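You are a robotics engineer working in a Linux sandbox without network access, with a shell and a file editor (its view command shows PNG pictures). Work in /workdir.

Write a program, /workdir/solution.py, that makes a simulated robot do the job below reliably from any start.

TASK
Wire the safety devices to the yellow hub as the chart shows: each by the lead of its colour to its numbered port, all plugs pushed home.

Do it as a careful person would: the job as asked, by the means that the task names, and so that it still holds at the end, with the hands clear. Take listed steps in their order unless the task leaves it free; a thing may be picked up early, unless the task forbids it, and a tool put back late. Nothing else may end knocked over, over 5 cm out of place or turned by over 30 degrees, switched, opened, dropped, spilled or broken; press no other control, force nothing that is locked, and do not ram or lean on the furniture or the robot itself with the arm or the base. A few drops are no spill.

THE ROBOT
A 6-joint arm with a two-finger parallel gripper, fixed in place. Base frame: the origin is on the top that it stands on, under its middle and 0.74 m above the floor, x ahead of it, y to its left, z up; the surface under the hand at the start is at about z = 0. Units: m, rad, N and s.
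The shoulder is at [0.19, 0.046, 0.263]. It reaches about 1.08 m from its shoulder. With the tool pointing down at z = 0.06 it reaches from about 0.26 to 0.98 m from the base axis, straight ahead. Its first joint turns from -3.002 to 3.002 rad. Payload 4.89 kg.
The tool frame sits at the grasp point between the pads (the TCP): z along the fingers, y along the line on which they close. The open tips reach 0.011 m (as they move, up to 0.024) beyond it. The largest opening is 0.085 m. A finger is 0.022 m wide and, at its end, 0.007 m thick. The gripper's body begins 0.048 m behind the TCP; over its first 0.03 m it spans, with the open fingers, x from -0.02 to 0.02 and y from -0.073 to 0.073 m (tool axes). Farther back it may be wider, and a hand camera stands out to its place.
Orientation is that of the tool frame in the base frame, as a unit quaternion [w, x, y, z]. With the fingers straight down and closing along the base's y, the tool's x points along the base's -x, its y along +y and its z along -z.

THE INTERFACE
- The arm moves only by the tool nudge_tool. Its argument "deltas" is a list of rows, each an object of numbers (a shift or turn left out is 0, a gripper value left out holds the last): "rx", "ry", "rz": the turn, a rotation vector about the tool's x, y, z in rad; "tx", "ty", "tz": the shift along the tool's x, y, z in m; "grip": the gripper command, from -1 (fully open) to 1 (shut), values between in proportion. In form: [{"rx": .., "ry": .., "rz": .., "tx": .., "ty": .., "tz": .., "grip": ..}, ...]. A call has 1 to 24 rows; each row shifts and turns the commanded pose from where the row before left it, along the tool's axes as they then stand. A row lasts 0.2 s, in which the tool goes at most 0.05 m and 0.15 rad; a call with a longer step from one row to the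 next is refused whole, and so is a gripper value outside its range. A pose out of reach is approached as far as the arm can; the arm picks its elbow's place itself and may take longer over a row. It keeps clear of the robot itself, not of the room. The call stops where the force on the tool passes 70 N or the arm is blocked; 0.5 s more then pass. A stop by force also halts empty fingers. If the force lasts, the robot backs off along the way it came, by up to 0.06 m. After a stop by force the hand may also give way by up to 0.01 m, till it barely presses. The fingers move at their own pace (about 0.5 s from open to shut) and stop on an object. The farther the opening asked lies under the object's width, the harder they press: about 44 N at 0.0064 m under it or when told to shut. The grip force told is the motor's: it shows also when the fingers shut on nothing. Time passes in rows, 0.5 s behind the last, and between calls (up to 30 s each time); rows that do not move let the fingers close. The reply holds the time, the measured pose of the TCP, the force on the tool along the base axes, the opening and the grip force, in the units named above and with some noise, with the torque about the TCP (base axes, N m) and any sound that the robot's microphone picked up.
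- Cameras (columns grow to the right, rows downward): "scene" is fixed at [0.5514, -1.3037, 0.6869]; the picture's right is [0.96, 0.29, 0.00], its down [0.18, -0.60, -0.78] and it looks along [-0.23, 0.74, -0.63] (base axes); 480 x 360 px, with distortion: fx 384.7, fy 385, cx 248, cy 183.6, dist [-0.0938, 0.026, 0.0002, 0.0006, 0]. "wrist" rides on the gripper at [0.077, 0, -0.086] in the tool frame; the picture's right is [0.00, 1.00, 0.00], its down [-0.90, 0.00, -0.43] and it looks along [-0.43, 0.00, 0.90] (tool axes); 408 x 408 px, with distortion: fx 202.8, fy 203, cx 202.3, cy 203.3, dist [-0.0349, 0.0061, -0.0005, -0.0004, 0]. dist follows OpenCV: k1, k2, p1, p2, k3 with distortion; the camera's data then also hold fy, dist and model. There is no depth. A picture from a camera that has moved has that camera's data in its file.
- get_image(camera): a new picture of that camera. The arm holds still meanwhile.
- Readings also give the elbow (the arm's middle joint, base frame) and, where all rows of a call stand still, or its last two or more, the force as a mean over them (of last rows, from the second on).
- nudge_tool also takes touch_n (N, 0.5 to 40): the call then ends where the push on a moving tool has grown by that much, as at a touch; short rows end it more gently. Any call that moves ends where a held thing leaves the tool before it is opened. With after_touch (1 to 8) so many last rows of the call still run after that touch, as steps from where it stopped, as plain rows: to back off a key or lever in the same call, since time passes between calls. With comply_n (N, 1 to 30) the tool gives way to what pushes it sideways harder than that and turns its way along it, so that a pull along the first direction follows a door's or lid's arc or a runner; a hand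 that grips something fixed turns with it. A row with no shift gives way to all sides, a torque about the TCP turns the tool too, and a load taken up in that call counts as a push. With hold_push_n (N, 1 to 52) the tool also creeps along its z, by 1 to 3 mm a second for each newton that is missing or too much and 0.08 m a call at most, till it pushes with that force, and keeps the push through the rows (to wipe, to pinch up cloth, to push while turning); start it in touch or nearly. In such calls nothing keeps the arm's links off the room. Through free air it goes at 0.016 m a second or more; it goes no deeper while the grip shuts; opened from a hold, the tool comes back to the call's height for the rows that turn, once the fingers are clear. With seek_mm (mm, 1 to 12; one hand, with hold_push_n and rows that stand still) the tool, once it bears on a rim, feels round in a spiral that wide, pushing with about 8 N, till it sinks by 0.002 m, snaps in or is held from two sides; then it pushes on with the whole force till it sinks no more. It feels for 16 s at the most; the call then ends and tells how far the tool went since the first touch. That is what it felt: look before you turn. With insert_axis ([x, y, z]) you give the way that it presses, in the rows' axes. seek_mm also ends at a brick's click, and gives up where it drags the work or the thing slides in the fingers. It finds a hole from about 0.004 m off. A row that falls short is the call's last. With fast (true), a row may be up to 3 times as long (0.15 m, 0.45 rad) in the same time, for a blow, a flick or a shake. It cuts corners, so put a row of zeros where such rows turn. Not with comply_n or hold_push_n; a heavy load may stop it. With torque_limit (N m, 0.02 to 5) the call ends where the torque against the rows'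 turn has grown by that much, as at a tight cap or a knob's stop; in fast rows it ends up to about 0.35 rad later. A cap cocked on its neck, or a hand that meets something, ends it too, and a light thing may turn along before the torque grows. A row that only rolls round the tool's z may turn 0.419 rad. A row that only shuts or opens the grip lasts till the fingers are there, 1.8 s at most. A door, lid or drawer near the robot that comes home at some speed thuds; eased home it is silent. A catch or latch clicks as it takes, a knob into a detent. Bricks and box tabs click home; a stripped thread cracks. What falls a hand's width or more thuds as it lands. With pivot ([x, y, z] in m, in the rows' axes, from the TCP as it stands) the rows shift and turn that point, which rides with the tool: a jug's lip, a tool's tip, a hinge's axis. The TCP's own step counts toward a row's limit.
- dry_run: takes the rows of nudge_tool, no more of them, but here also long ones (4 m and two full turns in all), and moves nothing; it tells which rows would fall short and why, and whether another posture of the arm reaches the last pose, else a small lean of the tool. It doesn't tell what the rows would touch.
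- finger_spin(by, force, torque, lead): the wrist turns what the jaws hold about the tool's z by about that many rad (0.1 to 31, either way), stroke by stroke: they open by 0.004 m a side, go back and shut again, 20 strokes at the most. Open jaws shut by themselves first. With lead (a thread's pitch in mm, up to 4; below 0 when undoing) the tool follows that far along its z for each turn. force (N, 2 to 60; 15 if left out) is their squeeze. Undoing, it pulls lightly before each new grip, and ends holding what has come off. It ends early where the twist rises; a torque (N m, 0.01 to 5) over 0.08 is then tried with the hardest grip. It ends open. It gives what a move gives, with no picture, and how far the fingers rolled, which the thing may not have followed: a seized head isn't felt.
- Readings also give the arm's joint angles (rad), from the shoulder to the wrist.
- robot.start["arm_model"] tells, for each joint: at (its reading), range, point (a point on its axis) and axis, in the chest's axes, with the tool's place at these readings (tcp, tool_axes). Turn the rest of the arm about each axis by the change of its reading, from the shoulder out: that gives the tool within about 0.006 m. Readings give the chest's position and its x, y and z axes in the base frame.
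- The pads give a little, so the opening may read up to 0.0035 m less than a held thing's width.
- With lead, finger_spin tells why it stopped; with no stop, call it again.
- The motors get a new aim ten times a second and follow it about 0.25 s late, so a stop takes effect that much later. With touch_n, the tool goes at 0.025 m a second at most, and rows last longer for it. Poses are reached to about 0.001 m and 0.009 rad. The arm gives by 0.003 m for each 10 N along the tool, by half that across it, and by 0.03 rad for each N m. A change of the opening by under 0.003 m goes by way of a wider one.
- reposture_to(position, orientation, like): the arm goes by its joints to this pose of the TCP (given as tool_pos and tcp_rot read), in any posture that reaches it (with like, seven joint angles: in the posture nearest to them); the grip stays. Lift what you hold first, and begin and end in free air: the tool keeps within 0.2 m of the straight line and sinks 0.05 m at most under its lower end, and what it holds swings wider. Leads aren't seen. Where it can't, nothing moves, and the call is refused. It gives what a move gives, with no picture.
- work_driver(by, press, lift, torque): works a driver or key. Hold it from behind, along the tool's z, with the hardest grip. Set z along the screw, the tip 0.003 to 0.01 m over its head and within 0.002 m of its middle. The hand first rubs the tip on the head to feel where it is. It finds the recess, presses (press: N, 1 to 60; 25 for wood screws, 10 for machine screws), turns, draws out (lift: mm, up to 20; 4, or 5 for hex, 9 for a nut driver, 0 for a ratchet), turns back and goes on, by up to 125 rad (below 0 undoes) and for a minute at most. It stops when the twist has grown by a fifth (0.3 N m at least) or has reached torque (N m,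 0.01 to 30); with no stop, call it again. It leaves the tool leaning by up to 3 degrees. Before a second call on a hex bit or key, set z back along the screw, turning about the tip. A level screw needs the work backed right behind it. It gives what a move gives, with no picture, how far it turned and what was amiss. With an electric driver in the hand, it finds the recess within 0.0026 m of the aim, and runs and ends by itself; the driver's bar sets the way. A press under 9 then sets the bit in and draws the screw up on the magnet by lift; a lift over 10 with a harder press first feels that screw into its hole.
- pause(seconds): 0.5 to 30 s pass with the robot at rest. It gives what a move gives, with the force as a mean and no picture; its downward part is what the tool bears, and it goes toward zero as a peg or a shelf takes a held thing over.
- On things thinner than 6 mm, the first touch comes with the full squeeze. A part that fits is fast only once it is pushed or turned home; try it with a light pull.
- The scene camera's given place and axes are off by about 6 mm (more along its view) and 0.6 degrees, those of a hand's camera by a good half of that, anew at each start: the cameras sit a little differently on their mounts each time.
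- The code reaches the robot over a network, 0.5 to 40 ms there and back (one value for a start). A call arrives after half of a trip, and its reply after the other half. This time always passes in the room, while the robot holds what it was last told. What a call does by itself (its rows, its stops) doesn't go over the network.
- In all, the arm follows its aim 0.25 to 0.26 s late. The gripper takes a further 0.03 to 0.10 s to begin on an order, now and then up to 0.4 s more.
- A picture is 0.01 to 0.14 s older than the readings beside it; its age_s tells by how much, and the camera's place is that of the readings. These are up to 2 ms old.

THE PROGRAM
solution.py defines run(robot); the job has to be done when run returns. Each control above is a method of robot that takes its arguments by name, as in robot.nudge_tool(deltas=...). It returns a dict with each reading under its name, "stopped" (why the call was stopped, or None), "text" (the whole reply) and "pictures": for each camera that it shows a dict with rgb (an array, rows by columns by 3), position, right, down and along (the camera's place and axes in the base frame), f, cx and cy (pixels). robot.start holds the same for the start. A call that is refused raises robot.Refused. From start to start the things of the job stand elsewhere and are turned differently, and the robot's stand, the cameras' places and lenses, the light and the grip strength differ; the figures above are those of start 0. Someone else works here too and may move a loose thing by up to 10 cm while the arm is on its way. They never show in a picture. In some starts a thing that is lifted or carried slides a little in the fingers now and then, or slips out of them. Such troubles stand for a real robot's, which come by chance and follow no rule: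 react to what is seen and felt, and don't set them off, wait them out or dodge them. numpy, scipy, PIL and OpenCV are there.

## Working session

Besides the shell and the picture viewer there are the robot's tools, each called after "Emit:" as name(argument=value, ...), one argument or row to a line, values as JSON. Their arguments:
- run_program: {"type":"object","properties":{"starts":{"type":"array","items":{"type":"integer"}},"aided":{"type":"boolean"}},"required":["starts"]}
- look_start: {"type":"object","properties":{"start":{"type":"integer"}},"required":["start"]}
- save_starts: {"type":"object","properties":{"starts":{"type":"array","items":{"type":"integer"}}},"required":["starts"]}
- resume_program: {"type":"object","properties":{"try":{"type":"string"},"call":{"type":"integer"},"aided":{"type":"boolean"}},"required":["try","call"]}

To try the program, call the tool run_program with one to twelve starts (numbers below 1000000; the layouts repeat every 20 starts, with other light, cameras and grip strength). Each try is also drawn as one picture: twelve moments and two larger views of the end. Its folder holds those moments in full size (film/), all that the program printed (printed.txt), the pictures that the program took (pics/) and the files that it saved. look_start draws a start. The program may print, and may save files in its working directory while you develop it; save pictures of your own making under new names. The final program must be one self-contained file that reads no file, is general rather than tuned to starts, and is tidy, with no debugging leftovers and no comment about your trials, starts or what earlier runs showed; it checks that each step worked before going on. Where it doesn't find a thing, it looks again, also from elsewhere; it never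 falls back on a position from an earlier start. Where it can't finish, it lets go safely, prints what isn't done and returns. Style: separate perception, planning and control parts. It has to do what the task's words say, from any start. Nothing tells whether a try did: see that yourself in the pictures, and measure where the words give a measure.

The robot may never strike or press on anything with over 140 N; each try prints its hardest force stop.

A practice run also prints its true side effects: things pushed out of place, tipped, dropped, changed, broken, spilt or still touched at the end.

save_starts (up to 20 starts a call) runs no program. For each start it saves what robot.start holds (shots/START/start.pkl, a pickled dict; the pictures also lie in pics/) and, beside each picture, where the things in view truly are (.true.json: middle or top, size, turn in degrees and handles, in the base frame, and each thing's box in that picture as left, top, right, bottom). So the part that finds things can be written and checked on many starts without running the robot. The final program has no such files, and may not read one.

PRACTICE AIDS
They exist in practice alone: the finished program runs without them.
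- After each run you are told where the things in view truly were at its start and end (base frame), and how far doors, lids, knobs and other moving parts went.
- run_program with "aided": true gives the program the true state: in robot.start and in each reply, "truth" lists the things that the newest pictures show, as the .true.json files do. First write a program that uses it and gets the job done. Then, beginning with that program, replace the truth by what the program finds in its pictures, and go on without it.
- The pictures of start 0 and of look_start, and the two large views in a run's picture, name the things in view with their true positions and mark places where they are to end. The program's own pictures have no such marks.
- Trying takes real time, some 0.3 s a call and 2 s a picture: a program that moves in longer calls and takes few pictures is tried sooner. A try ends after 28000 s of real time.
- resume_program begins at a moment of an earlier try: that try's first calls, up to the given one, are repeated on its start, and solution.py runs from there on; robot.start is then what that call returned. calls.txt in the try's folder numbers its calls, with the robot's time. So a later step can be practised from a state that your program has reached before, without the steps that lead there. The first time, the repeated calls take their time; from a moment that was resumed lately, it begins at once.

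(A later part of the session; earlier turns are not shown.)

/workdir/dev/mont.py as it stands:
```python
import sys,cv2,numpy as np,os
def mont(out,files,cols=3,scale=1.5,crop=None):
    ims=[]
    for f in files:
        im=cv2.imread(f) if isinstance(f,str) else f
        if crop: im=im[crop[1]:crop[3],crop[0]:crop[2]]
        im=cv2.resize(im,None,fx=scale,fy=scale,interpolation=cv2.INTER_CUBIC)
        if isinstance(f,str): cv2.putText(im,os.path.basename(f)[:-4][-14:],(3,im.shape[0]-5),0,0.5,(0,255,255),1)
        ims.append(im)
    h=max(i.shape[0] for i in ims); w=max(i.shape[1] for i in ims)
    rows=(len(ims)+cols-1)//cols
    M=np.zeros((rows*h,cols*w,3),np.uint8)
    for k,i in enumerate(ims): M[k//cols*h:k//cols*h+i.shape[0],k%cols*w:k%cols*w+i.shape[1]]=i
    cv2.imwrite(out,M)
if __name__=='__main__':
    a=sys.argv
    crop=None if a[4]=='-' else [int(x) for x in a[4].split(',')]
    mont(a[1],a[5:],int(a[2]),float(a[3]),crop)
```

Emit:
run_program(
  starts=[0,1,2,3,4,5,6,7,8,9,10,11],
  aided=true,
)

```text
start 0: the program ran to its end; ended at 26 s after 19 calls; force stops 0; side effects: none; picture: runs/009_start0/film.png
truly, at the start (base frame, m): red lead middle [0.292, -0.932, 0.003]; red plug middle [0.406, -0.896, 0.007], turned 118.0 degrees; red plug middle [0.386, -0.858, 0.007], turned 118.0 degrees; green lead middle [0.289, -0.238, 0.003]; green plug middle [0.401, -0.264, 0.007], turned 78.0 degrees; green plug middle [0.41, -0.223, 0.007], turned 78.0 degrees; blue lead middle [0.102, -0.9, 0.003]; blue plug middle [0.216, -0.863, 0.007], turned 118.0 degrees; blue plug middle [0.196, -0.826, 0.007], turned 118.0 degrees; orange lead middle [0.303, -0.004, 0.003]; orange plug middle [0.394, -0.083, 0.007], turned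 59.0 degrees; orange plug middle [0.415, -0.047, 0.007], turned 59.0 degrees; white lead middle [0.257, -0.74, 0.003]; white plug middle [0.372, -0.766, 0.007], turned 81.0 degrees; white plug middle [0.378, -0.725, 0.007], turned 81.0 degrees; purple lead middle [0.225, -0.161, 0.003]
truly, at the end (base frame, m): red lead middle [0.292, -0.932, 0.003]; red plug middle [0.406, -0.896, 0.007], turned 118.0 degrees; red plug middle [0.386, -0.858, 0.007], turned 118.0 degrees; green lead middle [0.289, -0.238, 0.003]; green plug middle [0.401, -0.264, 0.007], turned 78.0 degrees; green plug middle [0.41, -0.223, 0.007], turned 78.0 degrees; blue lead middle [0.102, -0.9, 0.003]; blue plug middle [0.216, -0.863, 0.007], turned 118.0 degrees; blue plug middle [0.196, -0.826, 0.007], turned 118.0 degrees; orange lead middle [0.303, -0.004, 0.003]; orange plug middle [0.394, -0.083, 0.007], turned 59.0 degrees; orange plug middle [0.415, -0.047, 0.007], turned 59.0 degrees; white lead middle [0.257, -0.74, 0.003]; white plug middle [0.372, -0.766, 0.007], turned 81.0 degrees; white plug middle [0.378, -0.725, 0.007], turned 81.0 degrees; purple lead middle [0.225, -0.161, 0.003]
over 1 [-0.4 -0.3 -0.4] 4.7
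board [ 0.29549775 -0.48544444  0.        ] 0.009524162945579798 (array([ 0.29293303, -0.50861544,  0.        ]), np.float64(0.04828005054674895))
chart 1 [1.1 0.6 0.4] 6.7
cal1 1 [0.4 0.1 0.4] 9.3
cal2 1 [-0.9  0.4  0.2] 12.5
cal3 1 [ 0.2  0.1 -0.6] 14.7
far 1 [-0.8 -1.1  0.4] 17.3
far2 1 [ 0.7  0.8 -0.8] 19.1
near 1 [ 0.3 -0.   0.1] 23.7
near2 1 [-0.2 -0.1 -0.2] 25.6

start 1: the program ran to its end; ended at 25 s after 19 calls; force stops 0; side effects: none; picture: runs/009_start1/film.png
truly, at the start (base frame, m): red lead middle [0.072, -0.91, 0.003]; red plug middle [0.187, -0.942, 0.007], turned 85.0 degrees; red plug middle [0.191, -0.9, 0.007], turned 85.0 degrees; green lead middle [0.258, -0.294, 0.01]; green plug middle [0.376, -0.318, 0.008], turned 91.0 degrees; green plug middle [0.374, -0.276, 0.007], turned 92.0 degrees; blue lead middle [0.239, -0.896, 0.003]; blue plug middle [0.359, -0.892, 0.007], turned 102.0 degrees; blue plug middle [0.351, -0.851, 0.007], turned 102.0 degrees; orange lead middle [0.231, -0.096, 0.003]; orange plug middle [0.35, -0.077, 0.007], turned 109.0 degrees; orange plug middle [0.336, -0.038, 0.007], turned 109.0 degrees; white lead middle [0.118, -0.798, 0.003]; white plug middle [0.237, -0.815, 0.007], turned 92.0 degrees; white plug middle [0.236, -0.773, 0.007], turned 92.0 degrees; purple lead middle [0.287, -0.222, 0.003]
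truly, at the end (base frame, m): red lead middle [0.072, -0.91, 0.003]; red plug middle [0.187, -0.942, 0.007], turned 85.0 degrees; red plug middle [0.191, -0.9, 0.007], turned 85.0 degrees; green lead middle [0.258, -0.294, 0.01]; green plug middle [0.376, -0.318, 0.008], turned 91.0 degrees; green plug middle [0.374, -0.276, 0.007], turned 92.0 degrees; blue lead middle [0.239, -0.896, 0.003]; blue plug middle [0.359, -0.892, 0.007], turned 102.0 degrees; blue plug middle [0.351, -0.851, 0.007], turned 102.0 degrees; orange lead middle [0.231, -0.096, 0.003]; orange plug middle [0.35, -0.077, 0.007], turned 109.0 degrees; orange plug middle [0.336, -0.038, 0.007], turned 109.0 degrees; white lead middle [0.118, -0.798, 0.003]; white plug middle [0.237, -0.815, 0.007], turned 92.0 degrees; white plug middle [0.236, -0.773, 0.007], turned 92.0 degrees; purple lead middle [0.287, -0.222, 0.003]
over 1 [ 2.1  0.5 -0.7] 3.6
board [ 0.29138636 -0.50987206  0.        ] -0.05129517484333602 (array([ 0.29213931, -0.51493541,  0.        ]), np.float64(-0.05073698761139333))
chart 1 [-0.9  0.1  0.5] 5.7
cal1 1 [1.1 0.5 1.5] 8.4
cal2 1 [-2.1  0.1 -2.9] 11.6
cal3 1 [-0.9  1.3 -0.9] 13.8
far 1 [-2.3 -1.5 -0.6] 16.4
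far2 1 [ 1.7 -0.9 -0.8] 18.2
near 1 [ 1.5 -0.4  1.6] 22.9
near2 1 [ 0.1  0.4 -0.2] 24.9

start 2: the program ran to its end; ended at 24 s after 19 calls; force stops 0; side effects: none; picture: runs/009_start2/film.png
truly, at the start (base frame, m): red lead middle [0.085, -0.941, 0.003]; red plug middle [0.203, -0.956, 0.007], turned 93.0 degrees; red plug middle [0.201, -0.914, 0.007], turned 93.0 degrees; green lead middle [0.232, -0.299, 0.007]; green plug middle [0.347, -0.337, 0.007], turned 85.0 degrees; green plug middle [0.351, -0.295, 0.007], turned 85.0 degrees; blue lead middle [0.244, -0.798, 0.003]; blue plug middle [0.352, -0.759, 0.007], turned 110.0 degrees; blue plug middle [0.337, -0.719, 0.007], turned 110.0 degrees; orange lead middle [0.189, -0.041, 0.003]; orange plug middle [0.305, -0.072, 0.007], turned 85.0 degrees; orange plug middle [0.309, -0.03, 0.007], turned 85.0 degrees; white lead middle [0.092, -0.737, 0.003]; white plug middle [0.196, -0.782, 0.007], turned 63.0 degrees; white plug middle [0.215, -0.744, 0.007], turned 63.0 degrees; purple lead middle [0.23, -0.156, 0.003]
truly, at the end (base frame, m): red lead middle [0.085, -0.941, 0.003]; red plug middle [0.203, -0.956, 0.007], turned 93.0 degrees; red plug middle [0.201, -0.914, 0.007], turned 93.0 degrees; green lead middle [0.232, -0.299, 0.007]; green plug middle [0.347, -0.337, 0.007], turned 85.0 degrees; green plug middle [0.351, -0.295, 0.007], turned 85.0 degrees; blue lead middle [0.244, -0.798, 0.003]; blue plug middle [0.352, -0.759, 0.007], turned 110.0 degrees; blue plug middle [0.337, -0.719, 0.007], turned 110.0 degrees; orange lead middle [0.189, -0.041, 0.003]; orange plug middle [0.305, -0.072, 0.007], turned 85.0 degrees; orange plug middle [0.309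, -0.03, 0.007], turned 85.0 degrees; white lead middle [0.092, -0.737, 0.003]; white plug middle [0.196, -0.782, 0.007], turned 63.0 degrees; white plug middle [0.215, -0.744, 0.007], turned 63.0 degrees; purple lead middle [0.23, -0.156, 0.003]
over 1 [1.3 0.7 0.8] 3.7
board [ 0.2546432  -0.51974327  0.        ] -0.053398634133501426 (array([ 0.24895585, -0.50611109,  0.        ]), np.float64(-0.04314401521122563))
chart 1 [-0.5 -0.9 -1.3] 5.8
cal1 1 [-1.8  0.7 -0.7] 8.3
cal2 1 [-0.6  0.1 -0.2] 11.5
cal3 1 [-0.3  0.8 -0.3] 13.6
far 1 [-1.  -0.1 -0.2] 16.2
far2 1 [ 0.5 -0.4 -0.2] 17.9
near 1 [-0.6 -0.5 -1.4] 22.5
near2 1 [-1.3  0.5  1.1] 24.4

start 3: the program ran to its end; ended at 25 s after 19 calls; force stops 0; side effects: none; picture: runs/009_start3/film.png
truly, at the start (base frame, m): red lead middle [0.812, -0.39, 0.003]; red plug middle [0.912, -0.324, 0.007], turned 134.0 degrees; red plug middle [0.883, -0.294, 0.007], turned 134.0 degrees; green lead middle [0.391, 0.032, 0.003]; green plug middle [0.481, 0.112, 0.007], turned 142.0 degrees; green plug middle [0.448, 0.138, 0.007], turned 142.0 degrees; blue lead middle [0.68, -0.579, 0.003]; blue plug middle [0.765, -0.494, 0.007], turned 145.0 degrees; blue plug middle [0.73, -0.47, 0.007], turned 145.0 degrees; orange lead middle [0.204, 0.145, 0.003]; orange plug middle [0.321, 0.173, 0.007], turned 113.0 degrees; orange plug middle [0.304, 0.212, 0.007], turned 113.0 degrees; white lead middle [0.637, -0.471, 0.003]; white plug middle [0.717, -0.381, 0.007], turned 148.0 degrees; white plug middle [0.681, -0.359, 0.007], turned 148.0 degrees; purple lead middle [0.25, -0.014, 0.003]
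truly, at the end (base frame, m): red lead middle [0.812, -0.39, 0.003]; red plug middle [0.912, -0.324, 0.007], turned 134.0 degrees; red plug middle [0.883, -0.294, 0.007], turned 134.0 degrees; green lead middle [0.391, 0.032, 0.003]; green plug middle [0.481, 0.112, 0.007], turned 142.0 degrees; green plug middle [0.448, 0.138, 0.007], turned 142.0 degrees; blue lead middle [0.68, -0.579, 0.003]; blue plug middle [0.765, -0.494, 0.007], turned 145.0 degrees; blue plug middle [0.73, -0.47, 0.007], turned 145.0 degrees; orange lead middle [0.204, 0.145, 0.003]; orange plug middle [0.321, 0.173, 0.007], turned 113.0 degrees; orange plug middle [0.304, 0.212, 0.007], turned 113.0 degrees; white lead middle [0.637, -0.471, 0.003]; white plug middle [0.717, -0.381, 0.007], turned 148.0 degrees; white plug middle [0.681, -0.359, 0.007], turned 148.0 degrees; purple lead middle [0.25, -0.014, 0.003]
over 1 [-0.  -0.1 -0.2] 4.4
board [ 0.54826486 -0.14053635  0.        ] 0.8330623654383401 (array([ 0.56694693, -0.15638007,  0.        ]), np.float64(0.8345769567874909))
chart 1 [ 0.8 -0.7  0. ] 6.5
cal1 1 [-0.2 -0.2  0.8] 9.0
cal2 1 [-0.5  0.2  0.2] 12.2
cal3 1 [ 0.4 -0.1 -0.1] 14.3
far 1 [-0.7 -0.9  0.7] 16.9
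far2 1 [-0.7  0.  -0.5] 18.6
near 1 [1.3 0.8 0.3] 23.2
near2 1 [ 0.1  0.1 -0.1] 25.1

start 4: the program ran to its end; ended at 26 s after 19 calls; force stops 0; side effects: none; picture: runs/009_start4/film.png
truly, at the start (base frame, m): red lead middle [0.123, -0.878, 0.003]; red plug middle [0.21, -0.955, 0.007], turned 52.0 degrees; red plug middle [0.236, -0.922, 0.007], turned 52.0 degrees; green lead middle [0.135, -0.274, 0.003]; green plug middle [0.255, -0.262, 0.007], turned 109.0 degrees; green plug middle [0.242, -0.222, 0.007], turned 109.0 degrees; blue lead middle [0.282, -0.773, 0.003]; blue plug middle [0.392, -0.821, 0.007], turned 77.0 degrees; blue plug middle [0.402, -0.78, 0.007], turned 77.0 degrees; orange lead middle [0.212, -0.063, 0.005]; orange plug middle [0.322, -0.02, 0.007], turned -72.0 degrees; orange plug middle [0.311, -0.004, 0.009], turned -53.0 degrees; white lead middle [0.295, -0.727, 0.008]; white plug middle [0.409, -0.692, 0.007], turned 118.0 degrees; white plug middle [0.389, -0.655, 0.007], turned 118.0 degrees; purple lead middle [0.251, -0.155, 0.003]
truly, at the end (base frame, m): red lead middle [0.123, -0.878, 0.003]; red plug middle [0.21, -0.955, 0.007], turned 52.0 degrees; red plug middle [0.236, -0.922, 0.007], turned 52.0 degrees; green lead middle [0.135, -0.274, 0.003]; green plug middle [0.255, -0.262, 0.007], turned 109.0 degrees; green plug middle [0.242, -0.222, 0.007], turned 109.0 degrees; blue lead middle [0.282, -0.773, 0.003]; blue plug middle [0.392, -0.821, 0.007], turned 77.0 degrees; blue plug middle [0.402, -0.78, 0.007], turned 77.0 degrees; orange lead middle [0.212, -0.063, 0.005]; orange plug middle [0.322, -0.02, 0.007], turned -72.0 degrees; orange plug middle [0.311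, -0.004, 0.009], turned -53.0 degrees; white lead middle [0.295, -0.727, 0.008]; white plug middle [0.409, -0.692, 0.007], turned 118.0 degrees; white plug middle [0.389, -0.655, 0.007], turned 118.0 degrees; purple lead middle [0.251, -0.155, 0.003]
over 1 [2.6 0.8 0.5] 5.5
board [ 0.29289977 -0.52059592  0.        ] -0.05742391474636271 (array([ 0.29537776, -0.51051696,  0.        ]), np.float64(-0.05731017306747201))
chart 1 [ 0.4  1.  -1.5] 7.6
cal1 1 [-1.3 -0.8  0.3] 10.2
cal2 1 [-0.7  2.6 -1.8] 13.3
cal3 1 [-0.3  0.2  0.3] 15.5
far 1 [ 2.1 -2.3 -1.6] 18.1
far2 1 [-0.5  0.6 -0.3] 19.8
near 1 [-2.  -1.7  2.2] 24.4
near2 1 [ 0.  -0.5  0.2] 26.4

start 5: the program ran to its end; ended at 26 s after 19 calls; force stops 0; side effects: none; picture: runs/009_start5/film.png
truly, at the start (base frame, m): red lead middle [0.73, -0.578, 0.003]; red plug middle [0.82, -0.499, 0.007], turned 141.0 degrees; red plug middle [0.787, -0.473, 0.007], turned 141.0 degrees; green lead middle [0.318, -0.037, 0.003]; green plug middle [0.41, 0.04, 0.007], turned 140.0 degrees; green plug middle [0.378, 0.067, 0.007], turned 140.0 degrees; blue lead middle [0.774, -0.441, 0.005]; blue plug middle [0.884, -0.391, 0.007], turned 124.0 degrees; blue plug middle [0.86, -0.357, 0.007], turned 128.0 degrees; orange lead middle [0.269, 0.107, 0.003]; orange plug middle [0.342, 0.202, 0.007], turned 152.0 degrees; orange plug middle [0.305, 0.222, 0.007], turned 152.0 degrees; white lead middle [0.788, -0.368, 0.003]; white plug middle [0.845, -0.26, 0.007], turned 163.0 degrees; white plug middle [0.804, -0.25, 0.007], turned 162.0 degrees; purple lead middle [0.369, 0.047, 0.004]
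truly, at the end (base frame, m): red lead middle [0.73, -0.578, 0.003]; red plug middle [0.82, -0.499, 0.007], turned 141.0 degrees; red plug middle [0.787, -0.473, 0.007], turned 141.0 degrees; green lead middle [0.318, -0.037, 0.003]; green plug middle [0.41, 0.04, 0.007], turned 140.0 degrees; green plug middle [0.378, 0.067, 0.007], turned 140.0 degrees; blue lead middle [0.774, -0.441, 0.005]; blue plug middle [0.884, -0.391, 0.007], turned 124.0 degrees; blue plug middle [0.86, -0.357, 0.007], turned 128.0 degrees; orange lead middle [0.269, 0.107, 0.003]; orange plug middle [0.342, 0.202, 0.007], turned 152.0 degrees; orange plug middle [0.305, 0.222, 0.007], turned 152.0 degrees; white lead middle [0.788, -0.368, 0.003]; white plug middle [0.845, -0.26, 0.007], turned 163.0 degrees; white plug middle [0.804, -0.25, 0.007], turned 162.0 degrees; purple lead middle [0.369, 0.047, 0.004]
over 1 [ 0.9 -0.1  0.1] 4.7
board [ 0.56966151 -0.15914255  0.        ] 0.7757055729057836 (array([ 0.56418278, -0.15366084,  0.        ]), np.float64(0.8275087814458911))
chart 1 [ 0.1  0.9 -0.2] 6.9
cal1 1 [ 0.3 -0.6  1.1] 9.5
cal2 1 [-2.3 -0.5 -0.8] 12.7
cal3 1 [-0.6  1.3  0.3] 14.9
far 1 [ 0.2 -0.4  0.6] 17.5
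far2 1 [ 0.3 -0.3 -0.3] 19.3
near 1 [ 0.  -1.4  1.4] 23.9
near2 1 [ 0.9  0.7 -0.9] 26.0

start 6: the program ran to its end; ended at 25 s after 19 calls; force stops 0; side effects: none; picture: runs/009_start6/film.png
truly, at the start (base frame, m): red lead middle [0.834, -0.476, 0.003]; red plug middle [0.949, -0.452, 0.007], turned 114.0 degrees; red plug middle [0.936, -0.412, 0.007], turned 113.0 degrees; green lead middle [0.396, 0.006, 0.007]; green plug middle [0.496, 0.09, 0.007], turned 163.0 degrees; green plug middle [0.448, 0.056, 0.007], turned 157.0 degrees; blue lead middle [0.746, -0.519, 0.006]; blue plug middle [0.825, -0.429, 0.007], turned 148.0 degrees; blue plug middle [0.792, -0.409, 0.008], turned 148.0 degrees; orange lead middle [0.188, -0.011, 0.003]; orange plug middle [0.233, 0.1, 0.007], turned 168.0 degrees; orange plug middle [0.192, 0.109, 0.007], turned 168.0 degrees; white lead middle [0.785, -0.396, 0.003]; white plug middle [0.852, -0.297, 0.007], turned 156.0 degrees; white plug middle [0.814, -0.28, 0.007], turned 156.0 degrees; purple lead middle [0.289, -0.004, 0.003]
truly, at the end (base frame, m): red lead middle [0.834, -0.476, 0.003]; red plug middle [0.949, -0.452, 0.007], turned 114.0 degrees; red plug middle [0.936, -0.412, 0.007], turned 113.0 degrees; green lead middle [0.396, 0.006, 0.007]; green plug middle [0.496, 0.09, 0.007], turned 163.0 degrees; green plug middle [0.448, 0.056, 0.007], turned 157.0 degrees; blue lead middle [0.746, -0.519, 0.006]; blue plug middle [0.825, -0.429, 0.007], turned 148.0 degrees; blue plug middle [0.792, -0.409, 0.008], turned 148.0 degrees; orange lead middle [0.188, -0.011, 0.003]; orange plug middle [0.233, 0.1, 0.007], turned 168.0 degrees; orange plug middle [0.192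, 0.109, 0.007], turned 168.0 degrees; white lead middle [0.785, -0.396, 0.003]; white plug middle [0.852, -0.297, 0.007], turned 156.0 degrees; white plug middle [0.814, -0.28, 0.007], turned 156.0 degrees; purple lead middle [0.289, -0.004, 0.003]
over 1 [ 0.3 -0.9  0.2] 4.1
board [ 0.56605525 -0.144405    0.        ] 0.7735495068730845 (array([ 0.56990966, -0.15108245,  0.        ]), np.float64(0.7502887938724508))
chart 1 [-0.4 -0.4  0.1] 6.2
cal1 1 [0.4 0.6 0.8] 8.6
cal2 1 [-1.5  0.3  0.2] 11.8
cal3 1 [-0.1  0.3  0. ] 14.0
far 1 [ 0.5 -0.2  0. ] 16.6
far2 1 [ 0.1 -0.1 -0.3] 18.4
near 1 [1.2 0.  0. ] 22.9
near2 1 [-0.2  0.6  0.3] 24.9

start 7: the program ran to its end; ended at 26 s after 19 calls; force stops 0; side effects: none; picture: runs/009_start7/film.png
truly, at the start (base frame, m): red lead middle [0.841, -0.6, 0.003]; red plug middle [0.88, -0.487, 0.007], turned 171.0 degrees; red plug middle [0.838, -0.481, 0.007], turned 171.0 degrees; green lead middle [0.329, -0.021, 0.003]; green plug middle [0.424, 0.053, 0.007], turned 138.0 degrees; green plug middle [0.393, 0.081, 0.007], turned 138.0 degrees; blue lead middle [0.73, -0.429, 0.003]; blue plug middle [0.844, -0.391, 0.007], turned 118.0 degrees; blue plug middle [0.824, -0.354, 0.007], turned 118.0 degrees; orange lead middle [0.294, 0.087, 0.003]; orange plug middle [0.365, 0.184, 0.007], turned 153.0 degrees; orange plug middle [0.328, 0.203, 0.007], turned 153.0 degrees; white lead middle [0.607, -0.477, 0.004]; white plug middle [0.703, -0.404, 0.008], turned 136.0 degrees; white plug middle [0.672, -0.376, 0.007], turned 137.0 degrees; purple lead middle [0.226, 0.008, 0.005]
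truly, at the end (base frame, m): red lead middle [0.841, -0.6, 0.003]; red plug middle [0.88, -0.487, 0.007], turned 171.0 degrees; red plug middle [0.838, -0.481, 0.007], turned 171.0 degrees; green lead middle [0.329, -0.021, 0.003]; green plug middle [0.424, 0.053, 0.007], turned 138.0 degrees; green plug middle [0.393, 0.081, 0.007], turned 138.0 degrees; blue lead middle [0.73, -0.429, 0.003]; blue plug middle [0.844, -0.391, 0.007], turned 118.0 degrees; blue plug middle [0.824, -0.354, 0.007], turned 118.0 degrees; orange lead middle [0.294, 0.087, 0.003]; orange plug middle [0.365, 0.184, 0.007], turned 153.0 degrees; orange plug middle [0.328, 0.203, 0.007], turned 153.0 degrees; white lead middle [0.607, -0.477, 0.004]; white plug middle [0.703, -0.404, 0.008], turned 136.0 degrees; white plug middle [0.672, -0.376, 0.007], turned 137.0 degrees; purple lead middle [0.226, 0.008, 0.005]
over 1 [-1.4 -1.4 -2.1] 4.8
board [ 0.5572039  -0.15340702  0.        ] 0.7698738160412555 (array([ 0.57286766, -0.15754116,  0.        ]), np.float64(0.8272114862288695))
chart 1 [ 2.8 -0.3  1. ] 6.9
cal1 1 [-0.7  2.2  1.6] 9.4
cal2 1 [-0.8 -0.5  0.1] 12.6
cal3 1 [-0.1 -1.9 -0.7] 14.8
far 1 [-0.2  0.3 -1.2] 17.3
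far2 1 [ 1.6 -0.8 -0.4] 19.0
near 1 [1.4 1.5 0.5] 23.6
near2 1 [ 0.1 -1.4  0.5] 25.5

start 8: the program ran to its end; ended at 26 s after 19 calls; force stops 0; side effects: none; picture: runs/009_start8/film.png
truly, at the start (base frame, m): red lead middle [0.125, -0.868, 0.003]; red plug middle [0.217, -0.945, 0.007], turned 60.0 degrees; red plug middle [0.238, -0.908, 0.007], turned 60.0 degrees; green lead middle [0.169, -0.239, 0.003]; green plug middle [0.284, -0.273, 0.007], turned 84.0 degrees; green plug middle [0.289, -0.232, 0.007], turned 84.0 degrees; blue lead middle [0.29, -0.787, 0.004]; blue plug middle [0.404, -0.823, 0.007], turned 85.0 degrees; blue plug middle [0.408, -0.781, 0.007], turned 85.0 degrees; orange lead middle [0.203, -0.099, 0.003]; orange plug middle [0.322, -0.084, 0.007], turned 107.0 degrees; orange plug middle [0.31, -0.044, 0.007], turned 107.0 degrees; white lead middle [0.172, -0.777, 0.003]; white plug middle [0.292, -0.772, 0.007], turned 103.0 degrees; white plug middle [0.283, -0.731, 0.007], turned 103.0 degrees; purple lead middle [0.281, -0.195, 0.003]
truly, at the end (base frame, m): red lead middle [0.125, -0.868, 0.003]; red plug middle [0.217, -0.945, 0.007], turned 60.0 degrees; red plug middle [0.238, -0.908, 0.007], turned 60.0 degrees; green lead middle [0.169, -0.239, 0.003]; green plug middle [0.284, -0.273, 0.007], turned 84.0 degrees; green plug middle [0.289, -0.232, 0.007], turned 84.0 degrees; blue lead middle [0.29, -0.787, 0.004]; blue plug middle [0.404, -0.823, 0.007], turned 85.0 degrees; blue plug middle [0.408, -0.781, 0.007], turned 85.0 degrees; orange lead middle [0.203, -0.099, 0.003]; orange plug middle [0.322, -0.084, 0.007], turned 107.0 degrees; orange plug middle [0.31, -0.044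, 0.007], turned 107.0 degrees; white lead middle [0.172, -0.777, 0.003]; white plug middle [0.292, -0.772, 0.007], turned 103.0 degrees; white plug middle [0.283, -0.731, 0.007], turned 103.0 degrees; purple lead middle [0.281, -0.195, 0.003]
over 1 [-0.1 -0.6  0.3] 4.8
board [ 0.29604753 -0.51541936  0.        ] 0.025806560377717478 (array([ 0.28929524, -0.51621174,  0.        ]), np.float64(0.026944333323775698))
chart 1 [ 0.9 -1.   0.1] 6.9
cal1 1 [ 0.4  1.  -0.5] 9.4
cal2 1 [-0.3  0.3 -0.7] 12.6
cal3 1 [ 0.7 -0.3 -0.2] 14.8
far 1 [-0.1 -0.  -0.5] 17.4
far2 1 [ 0.4  0.3 -0.4] 19.1
near 1 [-1.6 -0.1 -0.2] 23.7
near2 1 [-1.1 -0.2 -0.2] 25.6

start 9: the program ran to its end; ended at 26 s after 19 calls; force stops 0; side effects: none; picture: runs/009_start9/film.png
truly, at the start (base frame, m): red lead middle [0.821, -0.619, 0.003]; red plug middle [0.859, -0.505, 0.007], turned 172.0 degrees; red plug middle [0.817, -0.499, 0.007], turned 172.0 degrees; green lead middle [0.285, -0.122, 0.003]; green plug middle [0.364, -0.028, 0.007], turned 165.0 degrees; green plug middle [0.324, -0.017, 0.007], turned 165.0 degrees; blue lead middle [0.727, -0.523, 0.005]; blue plug middle [0.806, -0.432, 0.007], turned 150.0 degrees; blue plug middle [0.77, -0.41, 0.007], turned 150.0 degrees; orange lead middle [0.177, 0.183, 0.003]; orange plug middle [0.296, 0.198, 0.007], turned 107.0 degrees; orange plug middle [0.284, 0.238, 0.007], turned 107.0 degrees; white lead middle [0.748, -0.439, 0.003]; white plug middle [0.824, -0.346, 0.007], turned 151.0 degrees; white plug middle [0.788, -0.326, 0.007], turned 151.0 degrees; purple lead middle [0.348, 0.06, 0.003]
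truly, at the end (base frame, m): red lead middle [0.821, -0.619, 0.003]; red plug middle [0.859, -0.505, 0.007], turned 172.0 degrees; red plug middle [0.817, -0.499, 0.007], turned 172.0 degrees; green lead middle [0.285, -0.122, 0.003]; green plug middle [0.364, -0.028, 0.007], turned 165.0 degrees; green plug middle [0.324, -0.017, 0.007], turned 165.0 degrees; blue lead middle [0.727, -0.523, 0.005]; blue plug middle [0.806, -0.432, 0.007], turned 150.0 degrees; blue plug middle [0.77, -0.41, 0.007], turned 150.0 degrees; orange lead middle [0.177, 0.183, 0.003]; orange plug middle [0.296, 0.198, 0.007], turned 107.0 degrees; orange plug middle [0.284, 0.238, 0.007], turned 107.0 degrees; white lead middle [0.748, -0.439, 0.003]; white plug middle [0.824, -0.346, 0.007], turned 151.0 degrees; white plug middle [0.788, -0.326, 0.007], turned 151.0 degrees; purple lead middle [0.348, 0.06, 0.003]
over 1 [-0.6  0.3  0.7] 5.2
board [ 0.5619191  -0.15242227  0.        ] 0.79280698525693 (array([ 0.56964057, -0.15174258,  0.        ]), np.float64(0.74742153666364))
chart 1 [-0.2  0.8  1.6] 7.3
cal1 1 [ 0.7 -0.6 -0.5] 9.8
cal2 1 [-0.6 -1.1 -0.7] 13.0
cal3 1 [ 0.5 -0.4 -2.3] 15.2
far 1 [1.6 0.6 0.4] 17.8
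far2 1 [-1.   0.2  0.1] 19.6
near 1 [0.7 0.9 0.1] 24.2
near2 1 [ 0.5  2.5 -0.7] 26.2

start 10: the program ran to its end; ended at 26 s after 19 calls; force stops 0; side effects: none; picture: runs/009_start10/film.png
truly, at the start (base frame, m): red lead middle [0.196, -0.983, 0.003]; red plug middle [0.315, -0.987, 0.007], turned 98.0 degrees; red plug middle [0.309, -0.946, 0.007], turned 98.0 degrees; green lead middle [0.287, -0.335, 0.015]; green plug middle [0.401, -0.344, 0.007], turned 126.0 degrees; green plug middle [0.377, -0.31, 0.007], turned 127.0 degrees; blue lead middle [0.308, -0.786, 0.003]; blue plug middle [0.414, -0.735, 0.007], turned 119.0 degrees; blue plug middle [0.393, -0.698, 0.007], turned 119.0 degrees; orange lead middle [0.265, -0.097, 0.003]; orange plug middle [0.385, -0.095, 0.007], turned 101.0 degrees; orange plug middle [0.378, -0.054, 0.007], turned 101.0 degrees; white lead middle [0.124, -0.765, 0.003]; white plug middle [0.228, -0.794, 0.007], turned 80.0 degrees; white plug middle [0.236, -0.753, 0.007], turned 80.0 degrees; purple lead middle [0.246, -0.191, 0.003]
truly, at the end (base frame, m): red lead middle [0.196, -0.983, 0.003]; red plug middle [0.315, -0.987, 0.007], turned 98.0 degrees; red plug middle [0.309, -0.946, 0.007], turned 98.0 degrees; green lead middle [0.287, -0.335, 0.015]; green plug middle [0.401, -0.344, 0.007], turned 126.0 degrees; green plug middle [0.377, -0.31, 0.007], turned 127.0 degrees; blue lead middle [0.308, -0.786, 0.003]; blue plug middle [0.414, -0.735, 0.007], turned 119.0 degrees; blue plug middle [0.393, -0.698, 0.007], turned 119.0 degrees; orange lead middle [0.265, -0.097, 0.003]; orange plug middle [0.385, -0.095, 0.007], turned 101.0 degrees; orange plug middle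 [0.378, -0.054, 0.007], turned 101.0 degrees; white lead middle [0.124, -0.765, 0.003]; white plug middle [0.228, -0.794, 0.007], turned 80.0 degrees; white plug middle [0.236, -0.753, 0.007], turned 80.0 degrees; purple lead middle [0.246, -0.191, 0.003]
over 1 [-0.6  0.7 -0.6] 4.4
board [ 0.27242234 -0.50288175  0.        ] 2.7390853738028156e-05 (array([ 0.28631688, -0.50495833,  0.        ]), np.float64(-0.03837521626389621))
chart 1 [ 0.6  0.4 -0.1] 6.6
cal1 1 [-0.8  1.   0.8] 9.2
cal2 1 [-0.7  0.2 -1.2] 12.4
cal3 1 [ 0.3 -0.8 -1.1] 14.6
far 1 [ 0.2 -0.2 -0.5] 17.2
far2 1 [-0.3 -0.8 -0.4] 19.1
near 1 [1.2 3.2 0.2] 23.7
near2 1 [ 1.  -0.   1.3] 25.7

start 11: the program ran to its end; ended at 25 s after 19 calls; force stops 0; side effects: none; picture: runs/009_start11/film.png
truly, at the start (base frame, m): red lead middle [0.799, -0.392, 0.003]; red plug middle [0.881, -0.321, 0.007], turned 122.0 degrees; red plug middle [0.858, -0.286, 0.007], turned 122.0 degrees; green lead middle [0.443, -0.045, 0.021]; green plug middle [0.538, 0.015, 0.007], turned 137.0 degrees; green plug middle [0.507, 0.043, 0.007], turned 137.0 degrees; blue lead middle [0.727, -0.315, 0.003]; blue plug middle [0.823, -0.253, 0.007], turned 122.0 degrees; blue plug middle [0.801, -0.217, 0.007], turned 122.0 degrees; orange lead middle [0.265, 0.118, 0.003]; orange plug middle [0.333, 0.216, 0.007], turned 155.0 degrees; orange plug middle [0.295, 0.234, 0.007], turned 155.0 degrees; white lead middle [0.68, -0.43, 0.003]; white plug middle [0.784, -0.37, 0.007], turned 130.0 degrees; white plug middle [0.757, -0.338, 0.007], turned 130.0 degrees; purple lead middle [0.287, -0.034, 0.003]
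truly, at the end (base frame, m): red lead middle [0.799, -0.392, 0.003]; red plug middle [0.881, -0.321, 0.007], turned 122.0 degrees; red plug middle [0.858, -0.286, 0.007], turned 122.0 degrees; green lead middle [0.443, -0.045, 0.021]; green plug middle [0.538, 0.015, 0.007], turned 137.0 degrees; green plug middle [0.507, 0.043, 0.007], turned 137.0 degrees; blue lead middle [0.727, -0.315, 0.003]; blue plug middle [0.823, -0.253, 0.007], turned 122.0 degrees; blue plug middle [0.801, -0.217, 0.007], turned 122.0 degrees; orange lead middle [0.265, 0.118, 0.003]; orange plug middle [0.333, 0.216, 0.007], turned 155.0 degrees; orange plug middle [0.295, 0.234, 0.007], turned 155.0 degrees; white lead middle [0.68, -0.43, 0.003]; white plug middle [0.784, -0.37, 0.007], turned 130.0 degrees; white plug middle [0.757, -0.338, 0.007], turned 130.0 degrees; purple lead middle [0.287, -0.034, 0.003]
over 1 [-0.3  0.6  0.3] 4.1
board [ 0.57296061 -0.16766567  0.        ] 0.7478055875456256 (array([ 0.56350056, -0.15577014,  0.        ]), np.float64(0.826328558576286))
chart 1 [0.4 0.4 0.3] 6.2
cal1 1 [ 0.   0.2 -0.2] 8.8
cal2 1 [-0.2 -1.9 -0.9] 11.9
cal3 1 [-0.1 -0.1  0.4] 14.1
far 1 [-1.5 -0.4  0.1] 16.7
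far2 1 [ 0.6 -0.4  0.4] 18.4
near 1 [0.4 0.2 1.1] 23.0
near2 1 [-0.5  0.  -0.8] 24.9
```

```bash
cd /workdir; ls runs; for d in runs/009* runs/015*; do cat $d/printed.txt; done
```

```text
002_start0
003_start0
004_start0
005_start0
006_start7
007_start0
008_start0
009_start0
009_start1
009_start10
009_start11
009_start2
009_start3
009_start4
009_start5
009_start6
009_start7
009_start8
009_start9
over 1 [-0.4 -0.3 -0.4] 4.7
board [ 0.29549775 -0.48544444  0.        ] 0.009524162945579798 (array([ 0.29293303, -0.50861544,  0.        ]), np.float64(0.04828005054674895))
chart 1 [1.1 0.6 0.4] 6.7
cal1 1 [0.4 0.1 0.4] 9.3
cal2 1 [-0.9  0.4  0.2] 12.5
cal3 1 [ 0.2  0.1 -0.6] 14.7
far 1 [-0.8 -1.1  0.4] 17.3
far2 1 [ 0.7  0.8 -0.8] 19.1
near 1 [ 0.3 -0.   0.1] 23.7
near2 1 [-0.2 -0.1 -0.2] 25.6
over 1 [ 2.1  0.5 -0.7] 3.6
board [ 0.29138636 -0.50987206  0.        ] -0.05129517484333602 (array([ 0.29213931, -0.51493541,  0.        ]), np.float64(-0.05073698761139333))
chart 1 [-0.9  0.1  0.5] 5.7
cal1 1 [1.1 0.5 1.5] 8.4
cal2 1 [-2.1  0.1 -2.9] 11.6
cal3 1 [-0.9  1.3 -0.9] 13.8
far 1 [-2.3 -1.5 -0.6] 16.4
far2 1 [ 1.7 -0.9 -0.8] 18.2
near 1 [ 1.5 -0.4  1.6] 22.9
near2 1 [ 0.1  0.4 -0.2] 24.9
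over 1 [-0.6  0.7 -0.6] 4.4
board [ 0.27242234 -0.50288175  0.        ] 2.7390853738028156e-05 (array([ 0.28631688, -0.50495833,  0.        ]), np.float64(-0.03837521626389621))
chart 1 [ 0.6  0.4 -0.1] 6.6
cal1 1 [-0.8  1.   0.8] 9.2
cal2 1 [-0.7  0.2 -1.2] 12.4
cal3 1 [ 0.3 -0.8 -1.1] 14.6
far 1 [ 0.2 -0.2 -0.5] 17.2
far2 1 [-0.3 -0.8 -0.4] 19.1
near 1 [1.2 3.2 0.2] 23.7
near2 1 [ 1.  -0.   1.3] 25.7
over 1 [-0.3  0.6  0.3] 4.1
board [ 0.57296061 -0.16766567  0.        ] 0.7478055875456256 (array([ 0.56350056, -0.15577014,  0.        ]), np.float64(0.826328558576286))
chart 1 [0.4 0.4 0.3] 6.2
cal1 1 [ 0.   0.2 -0.2] 8.8
cal2 1 [-0.2 -1.9 -0.9] 11.9
cal3 1 [-0.1 -0.1  0.4] 14.1
far 1 [-1.5 -0.4  0.1] 16.7
far2 1 [ 0.6 -0.4  0.4] 18.4
near 1 [0.4 0.2 1.1] 23.0
near2 1 [-0.5  0.  -0.8] 24.9
over 1 [1.3 0.7 0.8] 3.7
board [ 0.2546432  -0.51974327  0.        ] -0.053398634133501426 (array([ 0.24895585, -0.50611109,  0.        ]), np.float64(-0.04314401521122563))
chart 1 [-0.5 -0.9 -1.3] 5.8
cal1 1 [-1.8  0.7 -0.7] 8.3
cal2 1 [-0.6  0.1 -0.2] 11.5
cal3 1 [-0.3  0.8 -0.3] 13.6
far 1 [-1.  -0.1 -0.2] 16.2
far2 1 [ 0.5 -0.4 -0.2] 17.9
near 1 [-0.6 -0.5 -1.4] 22.5
near2 1 [-1.3  0.5  1.1] 24.4
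over 1 [-0.  -0.1 -0.2] 4.4
board [ 0.54826486 -0.14053635  0.        ] 0.8330623654383401 (array([ 0.56694693, -0.15638007,  0.        ]), np.float64(0.8345769567874909))
chart 1 [ 0.8 -0.7  0. ] 6.5
cal1 1 [-0.2 -0.2  0.8] 9.0
cal2 1 [-0.5  0.2  0.2] 12.2
cal3 1 [ 0.4 -0.1 -0.1] 14.3
far 1 [-0.7 -0.9  0.7] 16.9
far2 1 [-0.7  0.  -0.5] 18.6
near 1 [1.3 0.8 0.3] 23.2
near2 1 [ 0.1  0.1 -0.1] 25.1
over 1 [2.6 0.8 0.5] 5.5
board [ 0.29289977 -0.52059592  0.        ] -0.05742391474636271 (array([ 0.29537776, -0.51051696,  0.        ]), np.float64(-0.05731017306747201))
chart 1 [ 0.4  1.  -1.5] 7.6
cal1 1 [-1.3 -0.8  0.3] 10.2
cal2 1 [-0.7  2.6 -1.8] 13.3
cal3 1 [-0.3  0.2  0.3] 15.5
far 1 [ 2.1 -2.3 -1.6] 18.1
far2 1 [-0.5  0.6 -0.3] 19.8
near 1 [-2.  -1.7  2.2] 24.4
near2 1 [ 0.  -0.5  0.2] 26.4
over 1 [ 0.9 -0.1  0.1] 4.7
board [ 0.56966151 -0.15914255  0.        ] 0.7757055729057836 (array([ 0.56418278, -0.15366084,  0.        ]), np.float64(0.8275087814458911))
chart 1 [ 0.1  0.9 -0.2] 6.9
cal1 1 [ 0.3 -0.6  1.1] 9.5
cal2 1 [-2.3 -0.5 -0.8] 12.7
cal3 1 [-0.6  1.3  0.3] 14.9
far 1 [ 0.2 -0.4  0.6] 17.5
far2 1 [ 0.3 -0.3 -0.3] 19.3
near 1 [ 0.  -1.4  1.4] 23.9
near2 1 [ 0.9  0.7 -0.9] 26.0
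over 1 [ 0.3 -0.9  0.2] 4.1
board [ 0.56605525 -0.144405    0.        ] 0.7735495068730845 (array([ 0.56990966, -0.15108245,  0.        ]), np.float64(0.7502887938724508))
chart 1 [-0.4 -0.4  0.1] 6.2
cal1 1 [0.4 0.6 0.8] 8.6
cal2 1 [-1.5  0.3  0.2] 11.8
cal3 1 [-0.1  0.3  0. ] 14.0
far 1 [ 0.5 -0.2  0. ] 16.6
far2 1 [ 0.1 -0.1 -0.3] 18.4
near 1 [1.2 0.  0. ] 22.9
near2 1 [-0.2  0.6  0.3] 24.9
over 1 [-1.4 -1.4 -2.1] 4.8
board [ 0.5572039  -0.15340702  0.        ] 0.7698738160412555 (array([ 0.57286766, -0.15754116,  0.        ]), np.float64(0.8272114862288695))
chart 1 [ 2.8 -0.3  1. ] 6.9
cal1 1 [-0.7  2.2  1.6] 9.4
cal2 1 [-0.8 -0.5  0.1] 12.6
cal3 1 [-0.1 -1.9 -0.7] 14.8
far 1 [-0.2  0.3 -1.2] 17.3
far2 1 [ 1.6 -0.8 -0.4] 19.0
near 1 [1.4 1.5 0.5] 23.6
near2 1 [ 0.1 -1.4  0.5] 25.5
over 1 [-0.1 -0.6  0.3] 4.8
board [ 0.29604753 -0.51541936  0.        ] 0.025806560377717478 (array([ 0.28929524, -0.51621174,  0.        ]), np.float64(0.026944333323775698))
chart 1 [ 0.9 -1.   0.1] 6.9
cal1 1 [ 0.4  1.  -0.5] 9.4
cal2 1 [-0.3  0.3 -0.7] 12.6
cal3 1 [ 0.7 -0.3 -0.2] 14.8
far 1 [-0.1 -0.  -0.5] 17.4
far2 1 [ 0.4  0.3 -0.4] 19.1
near 1 [-1.6 -0.1 -0.2] 23.7
near2 1 [-1.1 -0.2 -0.2] 25.6
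over 1 [-0.6  0.3  0.7] 5.2
board [ 0.5619191  -0.15242227  0.        ] 0.79280698525693 (array([ 0.56964057, -0.15174258,  0.        ]), np.float64(0.74742153666364))
chart 1 [-0.2  0.8  1.6] 7.3
cal1 1 [ 0.7 -0.6 -0.5] 9.8
cal2 1 [-0.6 -1.1 -0.7] 13.0
cal3 1 [ 0.5 -0.4 -2.3] 15.2
far 1 [1.6 0.6 0.4] 17.8
far2 1 [-1.   0.2  0.1] 19.6
near 1 [0.7 0.9 0.1] 24.2
near2 1 [ 0.5  2.5 -0.7] 26.2cat: 'runs/015*/printed.txt': No such file or directory
```

```bash
cd /workdir; ls runs/009_start0/pics | head -30 | tr '\n' ' '; python3 dev/mont.py tmp/a.png 5 0.85 - $(ls runs/009_start6/pics/*wrist.png) $(ls runs/009_start9/pics/*wrist.png); python3 dev/mont.py tmp/b.png 4 1.0 0,0,408,300 $(for i in 0 1 2 3 4 5 6 7 8 9 10 11; do ls runs/009_start$i/pics/*wrist.png | sed -n 3p; done)
```

```text
000_scene.json 000_scene.png 000_wrist.json 000_wrist.png 003_wrist.json 003_wrist.png 006_wrist.json 006_wrist.png 008_wrist.json 008_wrist.png 011_wrist.json 011_wrist.png 013_wrist.json 013_wrist.png 015_wrist.json 015_wrist.png 018_wrist.json 018_wrist.png 020_wrist.json 020_wrist.png 023_wrist.json 023_wrist.png 
```

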